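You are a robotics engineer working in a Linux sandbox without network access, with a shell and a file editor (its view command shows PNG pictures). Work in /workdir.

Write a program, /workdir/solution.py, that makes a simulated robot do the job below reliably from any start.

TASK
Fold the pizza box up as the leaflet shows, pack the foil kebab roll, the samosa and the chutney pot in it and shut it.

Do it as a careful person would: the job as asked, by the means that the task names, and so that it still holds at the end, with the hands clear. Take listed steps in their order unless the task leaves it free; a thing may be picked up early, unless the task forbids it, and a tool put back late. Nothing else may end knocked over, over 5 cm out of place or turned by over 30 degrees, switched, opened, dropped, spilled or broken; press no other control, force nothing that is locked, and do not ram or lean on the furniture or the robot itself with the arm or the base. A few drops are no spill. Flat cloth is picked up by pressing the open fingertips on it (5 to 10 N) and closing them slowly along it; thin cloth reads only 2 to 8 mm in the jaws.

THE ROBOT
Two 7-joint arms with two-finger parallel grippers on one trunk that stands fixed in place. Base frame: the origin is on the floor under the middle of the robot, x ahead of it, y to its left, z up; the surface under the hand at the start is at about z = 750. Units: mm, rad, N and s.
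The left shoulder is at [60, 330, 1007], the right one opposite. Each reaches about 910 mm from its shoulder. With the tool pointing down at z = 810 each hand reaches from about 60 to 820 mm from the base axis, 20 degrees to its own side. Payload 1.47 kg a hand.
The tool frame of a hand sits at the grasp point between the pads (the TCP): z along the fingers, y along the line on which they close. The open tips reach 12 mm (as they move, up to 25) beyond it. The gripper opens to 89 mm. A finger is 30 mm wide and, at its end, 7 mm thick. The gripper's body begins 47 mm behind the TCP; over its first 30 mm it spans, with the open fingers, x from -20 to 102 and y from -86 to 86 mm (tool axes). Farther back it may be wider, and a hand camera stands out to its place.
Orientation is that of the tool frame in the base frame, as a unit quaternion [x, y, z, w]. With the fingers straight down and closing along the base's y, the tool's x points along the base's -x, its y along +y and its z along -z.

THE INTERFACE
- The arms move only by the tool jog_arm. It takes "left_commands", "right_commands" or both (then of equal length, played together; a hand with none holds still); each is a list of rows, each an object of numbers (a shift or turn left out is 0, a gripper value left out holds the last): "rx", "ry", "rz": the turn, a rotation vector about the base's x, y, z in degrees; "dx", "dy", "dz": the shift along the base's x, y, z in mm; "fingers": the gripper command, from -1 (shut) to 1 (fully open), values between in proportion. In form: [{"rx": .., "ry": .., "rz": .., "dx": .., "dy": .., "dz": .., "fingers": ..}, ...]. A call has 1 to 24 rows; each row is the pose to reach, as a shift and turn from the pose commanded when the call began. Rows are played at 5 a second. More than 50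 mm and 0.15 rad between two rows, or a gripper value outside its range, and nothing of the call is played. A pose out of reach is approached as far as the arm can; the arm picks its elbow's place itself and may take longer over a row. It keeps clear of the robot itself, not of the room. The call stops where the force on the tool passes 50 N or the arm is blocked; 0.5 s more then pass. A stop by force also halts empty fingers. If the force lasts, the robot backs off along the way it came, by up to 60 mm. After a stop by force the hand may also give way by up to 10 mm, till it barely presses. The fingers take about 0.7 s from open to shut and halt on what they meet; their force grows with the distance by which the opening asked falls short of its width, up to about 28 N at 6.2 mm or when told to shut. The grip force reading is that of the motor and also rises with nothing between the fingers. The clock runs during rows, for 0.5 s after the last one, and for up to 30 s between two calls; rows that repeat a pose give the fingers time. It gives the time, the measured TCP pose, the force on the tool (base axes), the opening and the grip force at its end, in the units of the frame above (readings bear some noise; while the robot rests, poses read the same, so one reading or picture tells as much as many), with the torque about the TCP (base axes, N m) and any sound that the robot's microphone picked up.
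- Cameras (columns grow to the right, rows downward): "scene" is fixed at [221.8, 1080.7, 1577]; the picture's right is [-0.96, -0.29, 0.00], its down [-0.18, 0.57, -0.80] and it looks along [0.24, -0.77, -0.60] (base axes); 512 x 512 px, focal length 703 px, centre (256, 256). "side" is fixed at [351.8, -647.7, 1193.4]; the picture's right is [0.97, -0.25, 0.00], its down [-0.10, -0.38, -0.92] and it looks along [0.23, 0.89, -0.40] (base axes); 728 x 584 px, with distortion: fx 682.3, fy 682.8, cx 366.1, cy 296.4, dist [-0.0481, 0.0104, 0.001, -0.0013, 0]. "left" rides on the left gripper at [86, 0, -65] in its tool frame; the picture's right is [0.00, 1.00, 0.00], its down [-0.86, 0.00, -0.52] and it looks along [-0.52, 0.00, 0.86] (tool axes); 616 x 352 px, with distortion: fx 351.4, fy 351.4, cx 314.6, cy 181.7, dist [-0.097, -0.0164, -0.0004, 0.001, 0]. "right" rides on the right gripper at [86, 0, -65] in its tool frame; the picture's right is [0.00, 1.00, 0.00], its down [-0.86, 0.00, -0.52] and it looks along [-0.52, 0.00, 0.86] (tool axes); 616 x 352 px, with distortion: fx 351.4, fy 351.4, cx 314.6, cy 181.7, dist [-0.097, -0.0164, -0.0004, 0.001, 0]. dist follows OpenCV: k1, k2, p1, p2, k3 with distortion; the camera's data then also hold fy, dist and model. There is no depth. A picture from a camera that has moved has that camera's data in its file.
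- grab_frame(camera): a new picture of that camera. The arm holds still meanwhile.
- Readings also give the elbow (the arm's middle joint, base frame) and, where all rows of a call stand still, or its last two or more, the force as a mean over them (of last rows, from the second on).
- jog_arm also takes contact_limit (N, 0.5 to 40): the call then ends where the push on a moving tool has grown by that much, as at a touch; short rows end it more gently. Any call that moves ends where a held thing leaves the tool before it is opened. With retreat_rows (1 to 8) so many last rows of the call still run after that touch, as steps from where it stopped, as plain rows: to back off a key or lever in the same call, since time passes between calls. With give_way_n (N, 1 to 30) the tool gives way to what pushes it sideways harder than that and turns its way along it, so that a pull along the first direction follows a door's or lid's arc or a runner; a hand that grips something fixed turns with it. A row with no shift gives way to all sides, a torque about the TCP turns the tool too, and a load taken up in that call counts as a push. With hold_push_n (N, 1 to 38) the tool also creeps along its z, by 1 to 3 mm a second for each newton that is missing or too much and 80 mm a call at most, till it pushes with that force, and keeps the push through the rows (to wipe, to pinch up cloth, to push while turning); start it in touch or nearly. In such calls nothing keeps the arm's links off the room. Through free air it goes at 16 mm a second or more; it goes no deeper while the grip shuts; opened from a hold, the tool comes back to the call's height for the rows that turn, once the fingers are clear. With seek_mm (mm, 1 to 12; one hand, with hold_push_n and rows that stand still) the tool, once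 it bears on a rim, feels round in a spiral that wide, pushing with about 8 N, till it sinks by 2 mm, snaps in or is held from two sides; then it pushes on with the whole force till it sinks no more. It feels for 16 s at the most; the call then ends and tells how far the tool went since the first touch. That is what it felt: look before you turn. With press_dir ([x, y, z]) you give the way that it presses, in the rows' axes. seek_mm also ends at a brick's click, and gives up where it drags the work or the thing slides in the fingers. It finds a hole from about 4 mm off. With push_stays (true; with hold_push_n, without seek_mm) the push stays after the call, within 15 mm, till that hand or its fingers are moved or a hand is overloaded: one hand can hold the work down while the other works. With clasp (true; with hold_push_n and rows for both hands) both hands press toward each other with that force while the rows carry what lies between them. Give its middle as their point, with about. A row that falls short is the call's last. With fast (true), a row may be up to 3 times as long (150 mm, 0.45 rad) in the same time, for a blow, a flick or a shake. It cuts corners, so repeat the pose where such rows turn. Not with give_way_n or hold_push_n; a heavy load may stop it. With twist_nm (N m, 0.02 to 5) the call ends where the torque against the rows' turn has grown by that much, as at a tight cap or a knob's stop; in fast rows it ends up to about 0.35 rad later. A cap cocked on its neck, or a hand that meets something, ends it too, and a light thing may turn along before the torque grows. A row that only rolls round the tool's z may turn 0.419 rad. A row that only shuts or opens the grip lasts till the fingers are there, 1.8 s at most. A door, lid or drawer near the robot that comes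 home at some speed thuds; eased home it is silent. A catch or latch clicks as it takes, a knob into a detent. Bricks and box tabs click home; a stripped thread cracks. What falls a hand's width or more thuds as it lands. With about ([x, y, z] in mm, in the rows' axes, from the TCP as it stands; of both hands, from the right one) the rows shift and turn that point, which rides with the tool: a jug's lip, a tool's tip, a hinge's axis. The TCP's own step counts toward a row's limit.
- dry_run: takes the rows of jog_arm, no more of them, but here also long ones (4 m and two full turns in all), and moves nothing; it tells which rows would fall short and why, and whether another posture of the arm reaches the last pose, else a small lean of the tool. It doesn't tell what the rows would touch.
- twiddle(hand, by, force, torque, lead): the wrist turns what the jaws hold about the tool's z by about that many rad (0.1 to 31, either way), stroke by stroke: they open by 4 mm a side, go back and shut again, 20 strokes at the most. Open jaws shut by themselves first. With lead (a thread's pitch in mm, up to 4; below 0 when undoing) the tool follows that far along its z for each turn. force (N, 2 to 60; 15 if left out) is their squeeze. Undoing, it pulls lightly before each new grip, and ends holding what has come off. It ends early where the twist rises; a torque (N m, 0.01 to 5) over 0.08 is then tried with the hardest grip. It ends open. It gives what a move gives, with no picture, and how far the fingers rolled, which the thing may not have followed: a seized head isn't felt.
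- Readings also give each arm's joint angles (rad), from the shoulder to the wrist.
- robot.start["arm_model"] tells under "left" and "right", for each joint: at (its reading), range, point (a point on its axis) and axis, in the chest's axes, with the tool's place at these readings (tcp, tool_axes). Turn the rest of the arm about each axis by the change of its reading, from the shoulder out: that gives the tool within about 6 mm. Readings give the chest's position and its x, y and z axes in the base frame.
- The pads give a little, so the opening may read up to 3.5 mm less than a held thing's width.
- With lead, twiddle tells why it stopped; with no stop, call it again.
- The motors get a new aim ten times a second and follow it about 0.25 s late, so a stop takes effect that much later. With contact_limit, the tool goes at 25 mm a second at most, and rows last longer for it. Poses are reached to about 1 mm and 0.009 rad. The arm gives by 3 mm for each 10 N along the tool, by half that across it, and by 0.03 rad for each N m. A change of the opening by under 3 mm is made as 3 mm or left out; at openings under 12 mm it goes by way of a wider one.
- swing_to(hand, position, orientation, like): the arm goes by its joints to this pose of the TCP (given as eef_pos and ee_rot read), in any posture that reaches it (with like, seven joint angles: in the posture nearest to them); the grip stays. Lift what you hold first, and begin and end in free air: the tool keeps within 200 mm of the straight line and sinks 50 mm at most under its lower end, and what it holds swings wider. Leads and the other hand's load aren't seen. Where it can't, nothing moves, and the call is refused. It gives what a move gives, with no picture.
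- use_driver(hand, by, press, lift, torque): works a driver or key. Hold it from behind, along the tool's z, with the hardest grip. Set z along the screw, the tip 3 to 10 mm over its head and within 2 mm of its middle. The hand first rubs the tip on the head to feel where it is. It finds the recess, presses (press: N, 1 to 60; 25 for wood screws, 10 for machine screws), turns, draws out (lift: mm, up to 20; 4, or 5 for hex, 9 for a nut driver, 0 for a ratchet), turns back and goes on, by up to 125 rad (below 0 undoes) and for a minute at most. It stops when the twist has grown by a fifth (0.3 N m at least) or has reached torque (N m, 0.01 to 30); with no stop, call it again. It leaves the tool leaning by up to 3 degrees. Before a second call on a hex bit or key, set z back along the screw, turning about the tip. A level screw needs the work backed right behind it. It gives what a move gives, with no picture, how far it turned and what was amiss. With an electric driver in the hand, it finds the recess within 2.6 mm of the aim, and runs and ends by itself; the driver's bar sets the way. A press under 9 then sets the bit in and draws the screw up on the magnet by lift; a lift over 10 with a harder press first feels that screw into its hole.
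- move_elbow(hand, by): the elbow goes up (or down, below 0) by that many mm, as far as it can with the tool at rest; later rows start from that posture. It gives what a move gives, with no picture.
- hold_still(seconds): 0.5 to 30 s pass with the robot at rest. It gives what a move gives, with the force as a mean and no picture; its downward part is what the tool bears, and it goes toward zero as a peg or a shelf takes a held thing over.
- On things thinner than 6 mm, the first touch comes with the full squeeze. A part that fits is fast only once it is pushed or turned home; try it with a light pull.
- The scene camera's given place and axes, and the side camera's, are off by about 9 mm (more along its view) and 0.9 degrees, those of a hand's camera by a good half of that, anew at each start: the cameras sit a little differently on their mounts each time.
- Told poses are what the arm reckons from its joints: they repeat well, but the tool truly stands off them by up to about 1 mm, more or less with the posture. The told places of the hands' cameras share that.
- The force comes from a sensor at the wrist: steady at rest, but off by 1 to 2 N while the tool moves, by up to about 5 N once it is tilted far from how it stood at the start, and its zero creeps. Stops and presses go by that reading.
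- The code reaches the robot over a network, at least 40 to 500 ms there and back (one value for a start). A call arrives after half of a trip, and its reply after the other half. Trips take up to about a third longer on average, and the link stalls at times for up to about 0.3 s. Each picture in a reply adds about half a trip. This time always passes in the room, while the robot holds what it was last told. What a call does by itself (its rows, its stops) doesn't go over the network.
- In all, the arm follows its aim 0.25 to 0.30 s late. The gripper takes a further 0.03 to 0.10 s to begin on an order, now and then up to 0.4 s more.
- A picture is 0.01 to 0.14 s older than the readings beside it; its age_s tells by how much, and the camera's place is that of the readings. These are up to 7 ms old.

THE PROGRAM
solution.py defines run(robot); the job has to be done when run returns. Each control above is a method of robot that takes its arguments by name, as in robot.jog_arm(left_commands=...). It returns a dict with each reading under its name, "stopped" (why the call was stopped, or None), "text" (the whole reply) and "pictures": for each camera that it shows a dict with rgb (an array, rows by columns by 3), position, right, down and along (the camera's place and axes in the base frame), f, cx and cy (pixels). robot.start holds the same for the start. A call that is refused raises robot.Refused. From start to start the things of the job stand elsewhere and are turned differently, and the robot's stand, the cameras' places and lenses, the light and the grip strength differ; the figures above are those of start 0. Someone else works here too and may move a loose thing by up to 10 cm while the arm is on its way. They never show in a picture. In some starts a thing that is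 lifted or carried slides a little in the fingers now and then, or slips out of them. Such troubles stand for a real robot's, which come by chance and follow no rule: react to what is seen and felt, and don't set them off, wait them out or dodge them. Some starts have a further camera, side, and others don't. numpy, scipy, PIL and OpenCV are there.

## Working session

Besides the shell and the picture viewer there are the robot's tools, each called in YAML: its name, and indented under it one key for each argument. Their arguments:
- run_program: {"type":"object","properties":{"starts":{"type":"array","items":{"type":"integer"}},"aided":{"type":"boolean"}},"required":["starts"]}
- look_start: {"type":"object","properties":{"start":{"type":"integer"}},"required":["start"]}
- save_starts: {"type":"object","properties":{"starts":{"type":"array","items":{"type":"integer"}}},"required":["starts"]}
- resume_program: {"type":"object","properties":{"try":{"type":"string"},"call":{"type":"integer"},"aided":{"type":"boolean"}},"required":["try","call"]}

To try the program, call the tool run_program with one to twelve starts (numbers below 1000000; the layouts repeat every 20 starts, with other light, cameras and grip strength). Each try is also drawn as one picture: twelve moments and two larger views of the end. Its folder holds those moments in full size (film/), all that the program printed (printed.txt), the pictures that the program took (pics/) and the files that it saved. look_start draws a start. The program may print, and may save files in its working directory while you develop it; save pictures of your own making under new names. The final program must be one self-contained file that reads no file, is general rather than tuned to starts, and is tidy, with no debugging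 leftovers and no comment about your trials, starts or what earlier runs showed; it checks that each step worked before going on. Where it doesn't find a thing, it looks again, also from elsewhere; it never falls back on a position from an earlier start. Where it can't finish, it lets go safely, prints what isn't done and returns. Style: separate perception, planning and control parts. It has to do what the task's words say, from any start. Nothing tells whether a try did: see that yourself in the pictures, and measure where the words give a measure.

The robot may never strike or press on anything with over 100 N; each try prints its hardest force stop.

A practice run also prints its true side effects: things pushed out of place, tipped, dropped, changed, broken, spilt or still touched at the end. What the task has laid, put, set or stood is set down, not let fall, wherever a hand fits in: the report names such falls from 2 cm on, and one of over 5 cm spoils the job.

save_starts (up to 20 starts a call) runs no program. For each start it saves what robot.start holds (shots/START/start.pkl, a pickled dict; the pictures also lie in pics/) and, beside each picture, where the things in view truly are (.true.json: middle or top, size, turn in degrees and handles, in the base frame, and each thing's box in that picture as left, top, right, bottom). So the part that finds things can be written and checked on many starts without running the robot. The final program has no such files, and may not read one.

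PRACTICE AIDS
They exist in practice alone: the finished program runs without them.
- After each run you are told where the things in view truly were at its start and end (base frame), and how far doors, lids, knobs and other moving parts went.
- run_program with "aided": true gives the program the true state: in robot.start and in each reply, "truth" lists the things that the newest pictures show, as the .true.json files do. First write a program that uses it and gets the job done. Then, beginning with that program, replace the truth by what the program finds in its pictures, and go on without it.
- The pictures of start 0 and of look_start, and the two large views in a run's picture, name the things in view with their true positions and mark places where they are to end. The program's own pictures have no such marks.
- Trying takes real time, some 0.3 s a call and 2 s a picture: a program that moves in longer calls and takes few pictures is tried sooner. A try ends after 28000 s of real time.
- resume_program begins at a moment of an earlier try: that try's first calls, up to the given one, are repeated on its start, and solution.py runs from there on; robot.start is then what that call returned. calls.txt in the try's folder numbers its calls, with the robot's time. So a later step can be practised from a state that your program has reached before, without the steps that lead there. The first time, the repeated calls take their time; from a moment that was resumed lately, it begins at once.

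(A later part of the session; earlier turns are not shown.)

```bash
cd /workdir && wc -l src/*.py && cat src/20_models.py src/40_planning.py
```

```text
   91 src/10_geometry.py
  237 src/20_models.py
  245 src/30_perception.py
  158 src/35_table.py
  316 src/40_planning.py
  186 src/50_control.py
   93 src/52_watch.py
  283 src/55_skills.py
  361 src/60_job.py
 1970 total

# ======================================================================================
# Models
# ======================================================================================
# The box's own frame has its origin on the table under the middle of the base, x toward
# the right side and y toward the lid.

CARD = 3.0
SIDE_HINGE, END_HINGE, WALL = 91.5, 96.5, 53.0
EAR_HINGE, LID_HINGE, WING_HINGE, FLAP_HINGE = 93.3, 149.2, 87.0, 332.3


class Panel:
    """One panel of the blank: its flat outline and the crease on which it hangs."""

    def __init__(self, parent, crease, outward, outline):
        self.parent = parent
        self.crease = vec(*crease, CARD / 2)
        self.outward = vec(*outward, 0)
        corners = np.array([(x, y, CARD / 2) for x, y in outline])
        anticlockwise = np.cross(corners, np.roll(corners, -1, 0))[:, 2].sum() > 0
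        self.corners = corners if anticlockwise else corners[::-1]
        self.length = float(((corners - self.crease) @ self.outward).max())
        self.rim, self.rim_normals = along_outline(self.corners, 5)
        self.outline = np.vstack([np.linspace(a, b, 12, endpoint=False)
                                  for a, b in zip(self.corners, np.roll(self.corners, -1, 0))])
        low, high = corners.min(0) + 3, corners.max(0) - 2
        grid = np.array([(x, y, CARD / 2) for x in np.arange(low[0], high[0], 9)
                         for y in np.arange(low[1], high[1], 9)])
        self.face = grid[inside(corners, grid)]


def make_panels():
    def both(half):
        return half + [(-x, y) for x, y in reversed(half)]

    panels = {
        "base": Panel(None, (0, 0), (0, 1), both([(SIDE_HINGE, -END_HINGE), (SIDE_HINGE, END_HINGE)])),
        "front wall": Panel("base", (0, -END_HINGE), (0, -1), both([(93, -END_HINGE), (93, -150)])),
        "wall top": Panel("front wall", (0, -150), (0, -1), both([(88.5, -150), (88.5, -156.5)])),
        "inner wall": Panel("wall top", (0, -156.5), (0, -1), both(
            [(88.5, -156.5), (86, -207.5), (68, -207.5), (67, -209.5), (34, -209.5), (33, -207.5)])),
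        "back wall": Panel("base", (0, END_HINGE), (0, 1), both([(93, END_HINGE), (93, LID_HINGE)])),
        "lid": Panel("back wall", (0, LID_HINGE), (0, 1), both([(88, LID_HINGE), (88, FLAP_HINGE)])),
        "flap": Panel("lid", (0, FLAP_HINGE), (0, 1), both([(82, FLAP_HINGE), (70, 378)])),
    }
    side = [(SIDE_HINGE, -EAR_HINGE), (144.5, -EAR_HINGE), (144.5, EAR_HINGE), (SIDE_HINGE, EAR_HINGE)]
    ear = [(95, EAR_HINGE), (143, EAR_HINGE), (143, 132), (133, 152), (95, 152)]
    wing = [(WING_HINGE, 155), (98, 159.5), (107.5, 167), (115.2, 175.5), (122.5, 186.5), (132.4, 207),
            (132.4, 309.5), (WING_HINGE, 327)]
    for name, sx in (("left", -1), ("right", 1)):
        panels[f"{name} side"] = Panel("base", (sx * SIDE_HINGE, 0), (sx, 0), [(sx * x, y) for x, y in side])
        panels[f"{name} wing"] = Panel("lid", (sx * WING_HINGE, 260), (sx, 0), [(sx * x, y) for x, y in wing])
        for end, sy in (("front", -1), ("back", 1)):
            panels[f"{name} {end} ear"] = Panel(
                f"{name} side", (sx * 119, sy * EAR_HINGE), (0, sy), [(sx * x, sy * y) for x, y in ear])
    return panels


PANELS = make_panels()


@dataclass
class Box:
    """Where the box lies and how far each of its creases is folded."""
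    x: float = 0.0
    y: float = 0.0
    yaw: float = 0.0
    folds: dict = field(default_factory=dict)

    @property
    def origin(self):
        return vec(self.x, self.y, TABLE)

    @property
    def axes(self):
        return turn(UP, self.yaw)

    def at(self, point):
        """A point of the box's frame in the base frame."""
        return self.origin + np.asarray(point, float) @ self.axes.T

    def local(self, point):
        return (point - self.origin) @ self.axes

    def fold(self, name):
        return self.folds.get(name, 0.0)

    def folded(self, folds):
        return replace(self, folds={**self.folds, **folds})

    def frames(self):
        """For each panel, the rotation and shift that take its flat points into the base frame."""
        frames = {None: (self.axes, self.origin)}
        for name, panel in PANELS.items():
            axes, shift = frames[panel.parent]
            hinge = turn(np.cross(panel.outward, UP), self.fold(name))
            frames[name] = axes @ hinge, shift + axes @ (panel.crease - hinge @ panel.crease)
        del frames[None]
        return frames

    def points(self, part, names=PANELS):
        """The "corners", "rim" or "face" points of the named panels, in the base frame."""
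        frames = self.frames()
        return {name: getattr(PANELS[name], part) @ frames[name][0].T + frames[name][1] for name in names}

    def cloud(self, names=PANELS):
        return np.vstack([*self.points("rim", names).values(), *self.points("face", names).values()])

    def apart(self, other):
        """How far the base's corners lie from those of the box at another place."""
        corners = PANELS["base"].corners
        return float(np.linalg.norm(self.at(corners) - other.at(corners), axis=1).max())


BLADE = 15.0        # half the width of a finger
OPEN = 88.8
CAMERA_PLACE = vec(86, 0, -65)
CAMERA_AXES = np.column_stack([Y, unit([-0.856, 0, -0.517]), unit([-0.517, 0, 0.856])])
BALL = np.array([unit(v) for v in itertools.product((-1, 0, 1), repeat=3) if any(v)])


def tip_reach(gap):
    """How far the fingertips reach beyond the TCP at this opening."""
    return float(np.interp(gap, [0, 21.9, 44.7, 66.9, OPEN], [24.1, 25.1, 23.8, 19.3, 12.1]))


def block(xs, ys, zs):
    return np.array(list(itertools.product(xs, ys, zs)), float)


def finger_blocks(gap, grow=0.0):
    """The corners, in the tool's frame, of blocks that enclose the fingers and their links."""
    tip, face = tip_reach(gap) + grow, gap / 2 - grow
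    parts = [(BLADE, 7, 0, 40), (10, 14, 10, 45), (BLADE + 3, 27, 38, 75), (BLADE + 3, 42, 66, 100)]
    return [block((-wide - grow, wide + grow), (side * face, side * (face + thick + 2 * grow)), (tip - near, tip - far))
            for wide, thick, near, far in parts for side in (-1, 1)]


def hand_points(gap):
    """Points on the fingers, the gripper's body and the camera, in the tool's frame."""
    fingers = [block(*(np.linspace(low, high, 3) for low, high in zip(corners.min(0), corners.max(0))))
               for corners in finger_blocks(gap)]
    body = block(np.linspace(-35, 35, 4), np.linspace(-50, 50, 6), (-47, -80))
    camera = block((55, 75, 92, 110), (-21, 0, 21), (-62, -90))
    return np.vstack([*fingers, body, camera])


def pointing_down(heading, lean=0.0):
    """Tool axes with the camera toward the heading, and the hand leaning that way by lean."""
    return turn(UP, heading) @ turn(Y, lean) @ np.diag([1.0, -1, -1])


def tcp_for(point, axes, gap=0.0, edge=0.0):
    """The TCP that puts the fingertips at the point; edge picks a place across the blade."""
    return point - axes @ vec(edge, 0, tip_reach(gap))


class Arm:
    """Kinematics of one arm, from the model that the robot gives."""

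    SWIVELS = (0.6, 0.9, 0.3, 1.2, 0.0, -0.4)    # third joint: the elbow stands outward by choice
    WEIGHTS = vec(1, 1, 1, 200, 200, 200)

    def __init__(self, hand, start):
        model, chest = start["arm_model"][hand], vec(*start["chest position"])
        self.side = SIDE[hand]
        self.home = vec(*model["at"])
        self.limits = np.array(model["range"])
        self.pivots = np.array(model["point"]) + chest
        self.axes = np.array([unit(axis) for axis in model["axis"]])
        self.tcp = model["tcp"] + chest
        self.tool = Rotation.from_matrix(np.transpose(model["tool_axes"])).as_matrix()
        self.shoulder = self.pivots[0]

    def forward(self, joints):
        """The TCP, the tool's axes, and each joint's place and axis."""
        turns = Rotation.from_rotvec(self.axes * (joints - self.home)[:, None]).as_matrix()
        rotation, shift, places, axes = np.eye(3), np.zeros(3), [], []
        for step, pivot, axis in zip(turns, self.pivots, self.axes):
            places.append(rotation @ pivot + shift)
            axes.append(rotation @ axis)
            shift, rotation = shift + rotation @ (pivot - step @ pivot), rotation @ step
        return rotation @ self.tcp + shift, rotation @ self.tool, np.array(places), np.array(axes)

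    def solve(self, position, tool, swivel):
        """Joints for a tool pose with the third joint at swivel, or None."""
        away = position - self.shoulder
        azimuth = np.arctan2(away[1], away[0])
        joints = vec(-self.side * azimuth - swivel, 0.3, swivel, 1.6, 0, 1.3, 0)
        spin = turn_between(self.forward(joints)[1], tool)
        joints[6] = spin @ self.forward(joints)[3][6]
        for _ in range(40):
            tcp, now, places, axes = self.forward(joints)
            error = self.WEIGHTS * np.r_[position - tcp, turn_between(now, tool)]
            if norm(error) < 0.5:
                joints[6] = wrap(joints[6], 2 * np.pi)
                return joints
            jacobian = self.WEIGHTS[:, None] * np.vstack([np.cross(axes, tcp - places).T, axes.T])
            jacobian[:, 2] = 0
            change = jacobian.T @ np.linalg.solve(jacobian @ jacobian.T + 100 * np.eye(6), error)
            joints += change * min(1, 0.3 / np.abs(change).max())
        return None

    def room(self, joints):
        """How far the joints are from the nearest end of their ranges."""
        return np.minimum(joints - self.limits[:, 0], self.limits[:, 1] - joints).min()

    def posture(self, position, tool):
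        """Joints for a tool pose that keep clear of the joints' ends, or None."""
        best, most = None, 0.03
        for swivel in self.SWIVELS:
            joints = self.solve(position, tool, swivel)
            if joints is None:
                break
            room = self.room(joints)
            if room > 0.35:
                return joints
            if room > most:
                best, most = joints, room
        return best

    def links(self, joints):
        """Points along the middles of the arm down to the forearm's end, and of the wrist."""
        tcp, tool, places, _ = self.forward(joints)
        knots = [*places[[0, 2, 3, 4, 6]], tcp - 85 * tool[:, 2]]
        links = [np.linspace(a, b, 2 + int(norm(b - a) / 20)) for a, b in zip(knots, knots[1:])]
        return np.vstack(links[:3]), np.vstack(links[3:])

    def spheres(self, joints):
        """Rows of centre and radius of spheres that enclose the arm and its hand."""
        tcp, tool = self.forward(joints)[:2]
        arm = np.vstack(self.links(joints))
        hand = np.array([(0, 0, 12, 22), (0, 0, -10, 30), (0, 0, -35, 42), (0, 0, -55, 55),
                         (55, 0, -85, 30), (92, 0, -76, 34), (-45, 0, -100, 35)])
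        return np.vstack([np.c_[arm, np.full(len(arm), 64)], np.c_[tcp + hand[:, :3] @ tool.T, hand[:, 3]]])



# ======================================================================================
# Planning
# ======================================================================================

HOVER, FOOD_HOVER = 170.0, 150.0      # the fingertips' heights for looks at the box and at a food
NO_SHIFT = np.zeros((1, 3))


@dataclass
class Spot:
    """A place for a hand's fingertips in the box's frame; edge picks a side of the blade."""
    hand: str
    tip: tuple
    heading: float
    lean: float = 0.0
    edge: float = 0.0

    def pose(self, box, gap=0.0):
        axes = pointing_down(box.yaw + self.heading, self.lean)
        return tcp_for(box.at(self.tip), axes, gap, self.edge), axes

    def at_height(self, height):
        return replace(self, tip=(*self.tip[:2], height))


def pin_spot(hand, x, y, lean=25):
    """Where a hand pins the card down, leaning to its own side to leave the other hand room."""
    return Spot(hand, (x, y, CARD), 90 * SIDE[hand], lean, BLADE)


@dataclass
class Fold:
    """A flap that one hand folds, at a place along its crease, while the other pins the card.

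    The pin pushes toward the flap by `brace` of its force. Card springs back, so the flap is
    folded to `over` in order to stay at about `rest`.
    """
    name: str
    along: float
    pin: Spot
    brace: float
    over: float
    rest: float

    @property
    def panel(self):
        return PANELS[self.name]

    @property
    def crease(self):
        outward = np.abs(self.panel.outward)
        return self.panel.crease * outward + (X + Y - outward) * self.along

    def spot(self, outward, height=0.0):
        tip = self.crease + outward * self.panel.outward + height * UP
        return Spot(OTHER[self.pin.hand], tip, bearing(*self.panel.outward[:2]), edge=-BLADE)

    def pairs(self):
        """Where the two hands are together: over the card, at the flap's end, and with the flap folded over."""
        length = self.panel.length
        start, end = self.spot(length + 6), self.spot((length - 7) * cos(self.over), (length - 7) * sin(self.over))
        return [(self.pin.at_height(HOVER), start.at_height(HOVER)), (self.pin, start), (self.pin, end)]


def side_fold(side, hand):
    """The fold of a side wall while this hand pins the base."""
    return Fold(f"{side} side", -5 * SIDE[hand], pin_spot(hand, 40 * SIDE[side], 5 * SIDE[hand]), 0.27, 159, 93)


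# The wings are left leaning outward: pressing on the side walls, they are what keeps the lid shut.
LID_FLAPS = (Fold("right wing", 260, pin_spot("right", -15, 245), 0.28, 98, 49),
             Fold("flap", 0, pin_spot("right", 0, 225), 0.28, 168, 100),
             Fold("left wing", 260, pin_spot("right", 15, 245), 0.28, 98, 49))
END_PINS = {"back": pin_spot("right", 0, -30, 20), "front": pin_spot("left", 0, 20, 18)}
FRONT = Fold("front wall", 0, END_PINS["front"], 0.2, 90, 90)
FAR_PIN = pin_spot("left", 0, 60, 22)      # leaves room for wide open jaws at the front
FRONT_PANELS, FRONT_LENGTH = ("front wall", "wall top", "inner wall"), 111.0
LID_PIN = pin_spot("right", -20, 10, 8)
LID_LENGTH = FLAP_HINGE - LID_HINGE
# Stretches of the lid's way over: the back wall's fold, the lid's, and the fingers' place along the lid.
# As the lid comes upright they bear down along it, which keeps the loose tray from sliding.
SHUTTING = (((38, 0, 140), (50, 0, 140), (60, 0, 140), (67, 2, 139), (74, 4, 138)),
            ((80, 7, 137), (86, 11, 136), (91, 16, 135.5), (94, 23, 135.5)),
            ((93, 33, 135.5), (92, 45, 135.5)),
            ((91, 58, 135.5), (90, 70, 135.5), (90, 79, 135.5)))
CLASP_END = SHUTTING[-1][-1]


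def ear_spot(side, end, angle, clear=0.0):
    """Where a finger stands against the outer face of an ear that is turned by this angle."""
    along, outward = vec(-sin(angle), cos(angle)), vec(cos(angle), sin(angle))
    x, y = vec(94, EAR_HINGE) + 34 * along + (np.abs(outward) @ (14, BLADE) + CARD / 2 + clear) * outward
    sx, sy = -SIDE[side], 1 if end == "back" else -1
    return Spot(OTHER[END_PINS[end].hand], (sx * x, sy * y, 20), 90 * sy)


def wall_spot(side, height=20.0):
    """Where the left hand grips a side wall."""
    return Spot("left", (-SIDE[side] * SIDE_HINGE, 0, height), -90)


def lid_point(back, lid, along, under):
    """A point along the lid and off its inner face, in the box's frame."""
    hinge = vec(0, END_HINGE + (LID_HINGE - END_HINGE) * cos(back), CARD / 2 + (LID_HINGE - END_HINGE) * sin(back))
    return hinge + turn(X, back + lid) @ vec(0, along, under)


def wing_spot(back, out=0.0, off=0.0):
    """Where the left hand holds the right wing as the back wall stands at this angle."""
    lean = back - 38
    tip = lid_point(back, 0, 95, 20.5) + out * X - off * pointing_down(-90, lean)[:, 2]
    return Spot("left", tip + 86 * X, -90, lean)


def clasp_spot(hand, back, lid, along, half_width=85.5, lift=0.0):
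    """Where a finger bears on its wing from outside: the left hand's on the far one."""
    tip = lid_point(back, lid, along, 15) + vec(SIDE[hand] * half_width, 0, lift)
    return Spot(hand, tip, 0 if hand == "left" else 180, 12, -BLADE)


# The outermost places of the two hands together in each stage of the work.
TRAY_WORK = [(FRONT.pin, FRONT.spot(FRONT_LENGTH + 6)),
             *((pin, ear_spot(side, end, angle, 8))
               for side in HANDS for end, pin in END_PINS.items() for angle in (-60, 30))]
LID_WORK = [*(pair for fold in LID_FLAPS for pair in fold.pairs()), (LID_PIN, wing_spot(0)), (LID_PIN, wing_spot(76))]
CLASP_WORK = [tuple(clasp_spot(hand, *place) for hand in HANDS)
              for place in ((26, 0, 140, 128, 70), SHUTTING[1][-1], (*CLASP_END, 105))]


def over(value, limit, scale):
    return np.maximum(0, (value - limit) / scale) ** 2


@dataclass
class Grip:
    """A hand's hold on a food: the point on the table under the grip, and the tool's axes."""
    hand: str
    point: np.ndarray
    axes: np.ndarray

    def pose(self, gap, lift=0.0, back=0.0):
        """The pose with the lower finger just over the table, lifted, and drawn back along the fingers."""
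        low = 3.5 + np.abs(self.axes[2, :2]) @ (BLADE, gap / 2 + 7)
        middle = self.point + UP * (FOOD_HEIGHT / 2 + lift)
        tip = middle + self.axes[:, 2] * ((low - FOOD_HEIGHT / 2) / self.axes[2, 2] - back)
        return tcp_for(tip, self.axes, gap), self.axes


def solid(points):
    """A search tree of the points and of all that lies under them."""
    layers = [points[points[:, 2] - drop > TABLE + 8] - drop * UP for drop in range(0, 240, 8)]
    return cKDTree(np.unique(np.round(np.vstack(layers) / 4), axis=0) * 4)


class Planner:
    """Chooses where on the table the box is worked on, and how the foods are gripped."""

    def __init__(self, arms, table):
        self.arms, self.table = arms, table

    def free(self, points):
        return self.table.chart.read(self.table.to_things, points)

    def stretch(self, hand, position, axes):
        """The cost of a tool pose at the edge of the arm's reach or close to an arm's foot."""
        away = position - 247 * axes[:, 2] - self.arms[hand].shoulder
        axial = away @ axes[:, 2]
        wrist = np.hypot(axial, np.sqrt((away ** 2).sum(-1) - axial ** 2) - 76)
        cost = over(wrist, 580, 40) + over(wrist, 625, 4) + over(-wrist, -210, 20)
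        for part, arm in itertools.product((vec(110, 0, -76), vec(0, 0, -150)), self.arms.values()):
            cost += over(-np.linalg.norm((position + axes @ part - arm.shoulder)[..., :2], axis=-1), -165, 20)
        return cost

    def card_cost(self, box, shifts=NO_SHIFT):
        """The cost of the box, moved by each of the shifts, touching things or leaving the table."""
        rim = np.vstack(list(box.points("rim").values()))[::3]
        rim = rim[rim[:, 2] < TABLE + 60]
        nearest = box.at(PANELS["base"].corners)[:, 0].min() + shifts[:, 0]
        return over(-self.free(rim + shifts[:, None]).min(1), -18, 7) + over(self.table.edge + 12, nearest, 5)

    def place_cost(self, box, work, shifts=NO_SHIFT):
        """The cost of doing the work with the box moved by each of the shifts, but for the arms' postures."""
        cost = self.card_cost(box, shifts) + (box.yaw / 30) ** 2 + over(box.x + shifts[:, 0], self.table.edge + 110, 50)
        reach, crowd, overhang = [], [], [0 * cost]
        for spot in itertools.chain(*work):
            position, axes = spot.pose(box)
            reach.append(self.stretch(spot.hand, position + shifts, axes))
            if spot.tip[2] < 45:
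                crowd.append(over(-self.free(position + 24 * axes[:, 2] + shifts), -38, 8))
                camera = position + axes @ vec(92, 0, -62) + shifts
                overhang.append(over(-self.table.chart.read(self.table.to_clutter, camera), -80, 80))
        return cost + np.max(reach, 0) + np.max(crowd + [0 * cost], 0) + np.sum(overhang, 0)

    def pair_cost(self, box, pair):
        """The cost of both hands at their spots at once: joints near their ends, arms near each other."""
        arms = [self.arms[spot.hand] for spot in pair]
        postures = [arm.posture(*spot.pose(box)) for arm, spot in zip(arms, pair)]
        if any(joints is None for joints in postures):
            return 30
        (arm, wrist), (other_arm, other_wrist) = map(Arm.links, arms, postures)
        apart = min(cdist(arm, other_wrist).min(), cdist(wrist, other_arm).min(), cdist(wrist, other_wrist).min() + 30)
        return over(-apart, -128, 5) + over(-min(map(Arm.room, arms, postures)), -0.3, 0.1)

    def cost(self, box, work):
        return self.place_cost(box, work)[0] + max(self.pair_cost(box, pair) for pair in work)

    def place(self, box, work):
        """The box at the best place for some work; where it is, if that is nearly as good."""
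        shifts, yaws = block(self.table.edge + np.arange(100, 220, 8), np.arange(-260, 300, 8), [0]), range(0, 25, 4)
        places = np.vstack([shifts + (0, 0, yaw) for yaw in yaws])
        bounds = np.hstack([self.place_cost(replace(box, x=0, y=0, yaw=yaw), work, shifts) for yaw in yaws])
        best, least = box, self.cost(box, work) - 0.6
        for _ in range(30):
            if bounds.min() >= least:
                break
            place = places[bounds.argmin()]
            moved = Box(*place, box.folds)
            cost = self.cost(moved, work)
            if cost < least:
                best, least = moved, cost
            bounds[np.linalg.norm((places - place) * [1, 1, 5], axis=1) < 22] = np.inf
        return best

    def side_in_place(self, box, sides):
        """Of these sides the one that is best folded where the box lies, with the best hands for it."""
        return min((side_fold(side, hand) for side in sides for hand in HANDS),
                   key=lambda fold: self.cost(box, fold.pairs()) + 1.5 * (fold.name == "right side"))

    def route(self, box, goal):
        """Places of the box on a way to the goal that keeps it clear of the things."""
        start, end = vec(box.x, box.y, box.yaw), vec(goal.x, goal.y, goal.yaw)

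        def way(via):
            return [Box(*place, box.folds) for a, b in ((start, via), (via, end)) for place in np.linspace(a, b, 6)[1:]]

        def cost(via):
            near = sum(self.card_cost(place)[0] for place in way(via))
            return near + 0.02 * (norm((via - start) * [1, 1, 4]) + norm((end - via) * [1, 1, 4]))

        vias = [start + (end - start) * shares + aside
                for shares in block((0, 0.5, 1), (0, 0.5, 1), (0, 0.5, 1)) for aside in (0, 40 * Y)]
        return way(min(vias, key=cost))

    def grip_cost(self, grip, gap, obstacles):
        position, axes = grip.pose(gap)
        points = position + hand_points(gap) @ axes.T
        clearance = obstacles.query(points, distance_upper_bound=20)[0].min()
        clutter = self.table.chart.read(self.table.to_clutter, points).min()
        return (self.stretch(grip.hand, position, axes) / 3 + over(-clearance, -12, 4) + over(-clutter, -25, 20)
                + (axes[2, 1] / 0.22) ** 2 + (axes[2, 0] / 0.6) ** 2)

    def grips(self, food):
        """The ways to grip a food, with the hand upright or leaning toward the robot."""
        for hand, heading in itertools.product(HANDS, food.yaw + np.arange(0, 360, food.kind.grip_step)):
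            across = turn(UP, heading)[:, 1]
            spread = (food.outline() - food.centre) @ across
            point = food.centre + across * (spread.min() + spread.max()) / 2
            yield Grip(hand, point, pointing_down(heading))
            for lean, way in itertools.product(range(4, 33, 4), (X, food.centre - self.arms[hand].shoulder)):
                yield Grip(hand, point, turn(np.cross(way, UP), lean) @ pointing_down(heading))

    def berth(self, kind, box, others):
        """The food's own place in the box, or the nearest one that the others leave free."""
        shifts = block(np.arange(-80, 81, 5), np.arange(-80, 81, 5), [0])
        places = [Food(kind, box.at(vec(*kind.berth, CARD) + shift), box.yaw + 90) for shift in shifts]
        taken = cKDTree(np.vstack([box.points("rim", ["base"])["base"], *(other.cloud() for other in others)])[:, :2])

        def cost(place):
            room = taken.query(place.spine()[:, :2])[0].min() - kind.width / 2
            return over(-room, -14, 4) + norm(box.local(place.centre)[:2] - kind.berth) / 25

        return min((place for place in places if place.lies_in(box)), key=cost).centre

    def carriage(self, take, put, box):
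        """The points over which a food is carried round the raised lid, and how high."""
        cloud = box.cloud()

        def height(way):
            path = np.vstack([np.linspace(a, b, 16) for a, b in zip(way, way[1:])])
            return cloud[cKDTree(path[:, :2]).query(cloud[:, :2])[0] < 60, 2].max() - TABLE + 18

        beside = [box.at((x, box.local(put.point)[1], 0)) for x in (-185, 185)]
        ways = [(take.point, via, put.point) for via in ((take.point + put.point) / 2, *beside)]
        way = min(ways, key=lambda way: height(way) + 0.05 * (norm(way[1] - way[0]) + norm(way[2] - way[1])))
        return [replace(take, point=way[0]), replace(take, point=way[1]), put], max(height(way), WALL + 21)

    def transfer(self, food, box, others, like=None):
        """The grip with which to take a food, and the one in which that sets it down in the box."""
        kind = food.kind
        obstacles = solid(np.vstack([box.cloud(), *(other.cloud() for other in others)]))

        def take_cost(grip):
            changed = like is not None and (grip.hand != like.hand or norm(turn_between(grip.axes, like.axes)) > 0.28)
            return self.grip_cost(grip, kind.wide, obstacles) + 2 * changed

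        takes = sorted(((take_cost(grip), grip) for grip in self.grips(food)), key=lambda pair: pair[0])
        turns = wrap(box.yaw + 90 - food.yaw + np.arange(0, 360, 180 if kind.period == 180 else 30))
        berth = self.berth(kind, box, others)
        best, least = None, 30
        for cost, take in takes[:60]:
            arm = self.arms[take.hand]
            joints = arm.posture(*take.pose(kind.width)) if cost < least else None
            if joints is None or arm.posture(*take.pose(kind.width, back=FOOD_HOVER)) is None:
                continue
            for angle in turns[np.abs(turns) <= 120]:
                spin = turn(UP, angle)
                put = Grip(take.hand, berth + spin @ (take.point - food.centre), spin @ take.axes)
                total = cost + self.grip_cost(put, kind.width + 12, obstacles) + (angle / 180) ** 2
                ends = arm.posture(*put.pose(kind.width)) if total < least else None
                if ends is not None and abs(ends[6] - joints[6]) < 2.8:
                    best, least = (take, put), total
        if best is None:
            raise Setback(f"there is no way to grip the {kind.name}")
        return best
```

```bash
cd /workdir && cat src/50_control.py src/52_watch.py
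```

```text
# ======================================================================================
# Control
# ======================================================================================

class Rig:
    """The two arms: their readings, their commanded poses and the plain moves."""

    MOST_ROWS, MOST_TURN = 24, 0.13
    CLEAR = TABLE + 190
    PARKING = {"left": vec(330, 330, 1080), "right": vec(330, -270, 1080)}

    def __init__(self, robot):
        self.robot = robot
        self.reading = robot.start
        self.arms = {hand: Arm(hand, robot.start) for hand in HANDS}
        self.aim = {hand: self.pose(hand) for hand in HANDS}
        self.pressing = {}
        self.clicks = 0
        self.laden = False

    def pose(self, hand):
        return vec(*self.reading[f"{hand}_eef_pos"]), Rotation.from_quat(self.reading[f"{hand}_ee_rot"]).as_matrix()

    def force(self, hand):
        return vec(*self.reading[f"{hand}_ft_force"])

    def gap(self, hand):
        return self.reading[f"{hand}_finger_gap"]

    def squeeze(self, hand):
        return self.reading[f"{hand}_gripper_force"]

    def joints(self, hand):
        return vec(*self.reading[f"{hand}_joint angles"])

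    def outward(self, hand):
        """The level way from the shoulder. As the joints give, a push down skids this way, and the reverse."""
        return unit((self.aim[hand][0] - self.arms[hand].shoulder) * [1, 1, 0])

    def call(self, control, **arguments):
        try:
            return getattr(self.robot, control)(**arguments)
        except self.robot.Refused as refusal:
            raise Setback(f"{control} was refused: {refusal}") from None

    def act(self, control, **arguments):
        self.reading = self.call(control, **arguments)
        self.clicks += self.reading["text"].count("click")

    def wait(self, seconds):
        self.act("hold_still", seconds=seconds)

    def picture(self, hand):
        return self.call("grab_frame", camera=hand)["pictures"][hand]

    def play(self, rows, gap=None, **options):
        """Play {hand: [pose, ...]}, one pose a row."""
        done, total = 0, len(next(iter(rows.values())))
        while done < total:
            part = {hand: poses[done:done + self.MOST_ROWS] for hand, poses in rows.items()}
            commands = {f"{hand}_commands": [self.row(hand, pose, gap) for pose in poses]
                        for hand, poses in part.items()}
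            self.act("jog_arm", **commands, **options)
            stopped, short = self.reading["stopped"], "out of reach" in self.reading["text"]
            for hand, poses in part.items():
                self.aim[hand] = self.pose(hand) if stopped or short else poses[-1]
                if short and norm(self.pose(hand)[0] - poses[-1][0]) > 10:
                    raise Setback(f"the {hand} hand fell short of its aim")
            if not stopped:
                done += self.MOST_ROWS
            elif "left the tool" in stopped and not self.laden:
                hand, poses = next(iter(part.items()))
                done += int(np.argmin([norm(pose[0] - self.aim[hand][0]) for pose in poses]))
            else:
                self.pressing.clear()
                self.aim = {hand: self.pose(hand) for hand in HANDS}
                raise (Slip if "left the tool" in stopped else Setback)(stopped)

    def row(self, hand, pose, gap):
        position, axes = self.aim[hand]
        values = np.r_[pose[0] - position, np.degrees(turn_between(axes, pose[1]))]
        row = dict(zip(("dx", "dy", "dz", "rx", "ry", "rz"), map(float, values)))
        if gap is not None:
            row["fingers"] = float(np.clip(2 * gap / OPEN - 1, -1, 1))
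        return row

    def move_both(self, paths, step=40, gap=None, **options):
        """Go straight from pose to pose along {hand: [pose, ...]}, at most step mm a row."""
        rows = {hand: [] for hand in paths}
        last = {hand: self.aim[hand] for hand in paths}
        for stage in zip(*paths.values()):
            legs = {hand: (pose[0] - last[hand][0], turn_between(last[hand][1], pose[1]))
                    for hand, pose in zip(paths, stage)}
            count = int(max(max(norm(shift) / step, norm(spin) / self.MOST_TURN) for shift, spin in legs.values())) + 1
            for hand, (shift, spin) in legs.items():
                position, axes = last[hand]
                rows[hand] += [(position + shift * k, Rotation.from_rotvec(spin * k).as_matrix() @ axes)
                               for k in np.arange(1, count + 1) / count]
                last[hand] = rows[hand][-1]
        self.play(rows, gap, **options)

    def move(self, hand, *poses, step=40, gap=None, **options):
        self.move_both({hand: poses}, step, gap, **options)

    def lower(self, hand, pose, way=UP):
        """Come in on a pose from the given way, and stop at any touch over the last stretch."""
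        position, axes = pose
        height = (self.aim[hand][0] - position) @ way / (way @ way)
        self.move(hand, (position + way * height, axes), (position + way * min(height, 90), axes))
        self.move(hand, pose, step=15, contact_limit=7)

    def shift(self, hand, by, step=40, gap=None):
        position, axes = self.aim[hand]
        self.move(hand, (position + by, axes), step=step, gap=gap)

    def set_gap(self, hand, gap):
        self.play({hand: [self.aim[hand]]}, gap)

    def grip_card(self, hand):
        self.set_gap(hand, 0)
        if not 1.2 < self.gap(hand) < 6:
            raise Setback("the card is not in the fingers")

    def let_go(self, hand):
        """Unless the jaws are shut on nothing, open them until they are well clear of what they hold."""
        touching = self.gap(hand) > 1.2
        while touching and self.gap(hand) < OPEN - 4:
            before, touching = self.gap(hand), self.squeeze(hand) > 1
            self.set_gap(hand, before + 14)
            touching = touching and self.gap(hand) > before + 5

    def rise(self, hand, height, gap=None):
        if self.aim[hand][0][2] < height - 1:
            self.shift(hand, UP * (height - self.aim[hand][0][2]), gap=gap)

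    def swing(self, hand, pose):
        """Go by the joints to a pose, arriving in a posture with room to work."""
        joints = self.arms[hand].posture(*pose)
        if joints is None:
            raise Setback(f"the {hand} hand cannot reach {pose[0].round()}")
        self.act("swing_to", hand=hand, position=pose[0].tolist(), like=joints.tolist(),
                 orientation=Rotation.from_matrix(pose[1]).as_quat().tolist())
        self.aim[hand] = self.pose(hand)
        if self.reading["stopped"]:
            raise Setback(self.reading["stopped"])

    def park(self, hand):
        if norm(self.aim[hand][0] - self.PARKING[hand]) > 20:
            self.rise(hand, self.CLEAR)
            self.swing(hand, (self.PARKING[hand], pointing_down(90 * SIDE[hand])))

    def bring(self, poses):
        """Bring the given hands to their poses in free air, and park a hand that has none."""
        for hand in HANDS:
            self.rise(hand, self.CLEAR)
        if max(map(self.gap, HANDS)) > 1:
            self.play({hand: [self.aim[hand]] for hand in HANDS}, 0)
        for hand in HANDS:
            if hand not in poses or len(poses) > 1:
                self.park(hand)
        for hand, pose in poses.items():
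            self.swing(hand, pose)

    def pin(self, hand, force, brace):
        """Press down with the fingertips and keep pressing while the other hand works."""
        push, outward = brace - UP, self.outward(hand)
        aside = np.cross(UP, outward) * SIDE[hand]
        # The arm is softer along its reach than across it: the way to press is not that of the push.
        way = unit(-UP + outward * (0.72 * push @ outward - 0.45) + aside * (1.6 * push @ aside - 0.08))
        try:
            self.play({hand: [self.aim[hand]] * 10}, hold_push_n=float(min(38, force * push @ way)),
                      push_stays=True, press_dir=way.tolist())
        except Setback as setback:
            if "blocked" not in str(setback) or force < 30:
                raise
            return self.pin(hand, 0.88 * force, brace)      # stretched far out, the arm gives too much
        self.pressing[hand] = way

    def unpin(self, hand):
        way = self.pressing.pop(hand, None)
        if way is not None:
            position, axes = self.aim[hand]
            self.move(hand, (position - way * 34, axes), (position - way * 34 + UP * 14, axes), step=7.5)
            self.aim[hand] = self.pose(hand)



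class Watch:
    """What is known of the box, the foods and the table, and the looks that keep it up to date."""

    # For the left and the right hand: the TCP's x, y and z, the heading and the lean.
    LOOKOUTS = (((310, 230, 1120, 160, 0), (310, -190, 1120, -160, 0)),
                ((640, 200, 1090, 0, -25), (640, -110, 1090, 0, -25)),
                ((520, 330, 1090, 90, 0), (520, -230, 1090, -90, 0)))
    FOOD_AREA = (300, -420), (900, 520)
    SURE, LIKE = 0.62, 0.3     # the least share of outline on edges, and the least score of a food

    def __init__(self, rig):
        self.rig = rig
        self.cameras = {}
        self.box = Box()
        self.loose = []         # the creases whose angles are read from the pictures
        self.foods = {}
        self.table = None

    def shot(self, hand, picture=None):
        other = OTHER[hand]
        arm = self.rig.arms[other].spheres(self.rig.joints(other))
        return hand, picture or self.rig.picture(hand), self.rig.gap(hand), arm

    def view(self, hand, picture, gap, other_arm):
        return View(picture, self.cameras[hand], gap, other_arm)

    def views(self, *hands):
        return [self.view(*self.shot(hand)) for hand in hands]

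    def look_round(self):
        shots = []
        for hand in HANDS:
            self.rig.rise(hand, self.rig.CLEAR)
        self.rig.play({hand: [self.rig.aim[hand]] for hand in HANDS}, 0)
        for pair in self.LOOKOUTS:
            for hand, (*position, heading, lean) in zip(HANDS, pair):
                self.rig.swing(hand, (vec(*position), pointing_down(heading, lean)))
            shots += [self.shot(hand) for hand in HANDS]
        return shots

    def survey(self):
        """Find the flat blank, trim the cameras on it, and chart the foods and the table."""
        shots = [self.shot(hand) for hand in HANDS] + self.look_round()
        self.cameras = {hand: Camera(white_of([shot[1] for shot in shots if shot[0] == hand])) for hand in HANDS}
        views = [self.view(*shot) for shot in shots]
        self.box, sureness = fit_box(views, search_box(views, Box()), calibrate=True, spans=(16, 12, 8, 5, 3, 3))
        if sureness < 0.75:
            raise Setback("the blank was not found")
        self.chart(views)

    def chart(self, views):
        found = [find_food(kind, views, *self.FOOD_AREA, 2.5) for kind in KINDS]
        self.foods.update({food.kind.name: food for food in found if food.score > self.LIKE})
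        self.table = Table(views, self.box, [food for food in self.foods.values() if not food.lies_in(self.box)])

    def find_again(self):
        """Look from all round for the box and the foods."""
        views = [self.view(*shot) for shot in self.look_round()]
        self.follow(views, doubt=self.loose)
        self.chart(views)

    def follow(self, views, doubt=()):
        """Fit the box to new views, reading afresh the creases in doubt; gives how far it has moved."""
        box, sureness = fit_box(views, self.box, self.loose)
        if sureness < self.SURE:
            other = fit_box(views, search_box(views, self.box), self.loose)
            box, sureness = max((box, sureness), other, key=lambda fit: sum(view.match(fit[0]) for view in views))
        if doubt:
            for name in doubt:
                box = box.folded({name: read_fold(views, box, name)})
            box, sureness = fit_box(views, box, self.loose)
        if sureness < self.SURE - 0.15:
            raise Setback("the box was not made out")
        moved, self.box = box.apart(self.box), box
        return moved

    def expect(self, folds):
        self.box = self.box.folded(folds)
        self.loose += [name for name in folds if name not in self.loose]

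    def lock(self, folds):
        self.box = self.box.folded(folds)
        self.loose = [name for name in self.loose if name not in folds]

    def spot_food(self, kind, views, near, radius):
        """The food, if the views show it within the radius of a point."""
        food = find_food(kind, views, near[:2] - radius, near[:2] + radius, 1.5, self.table)
        if food.score < self.LIKE:
            return None
        self.foods[kind.name] = food
        return food
```

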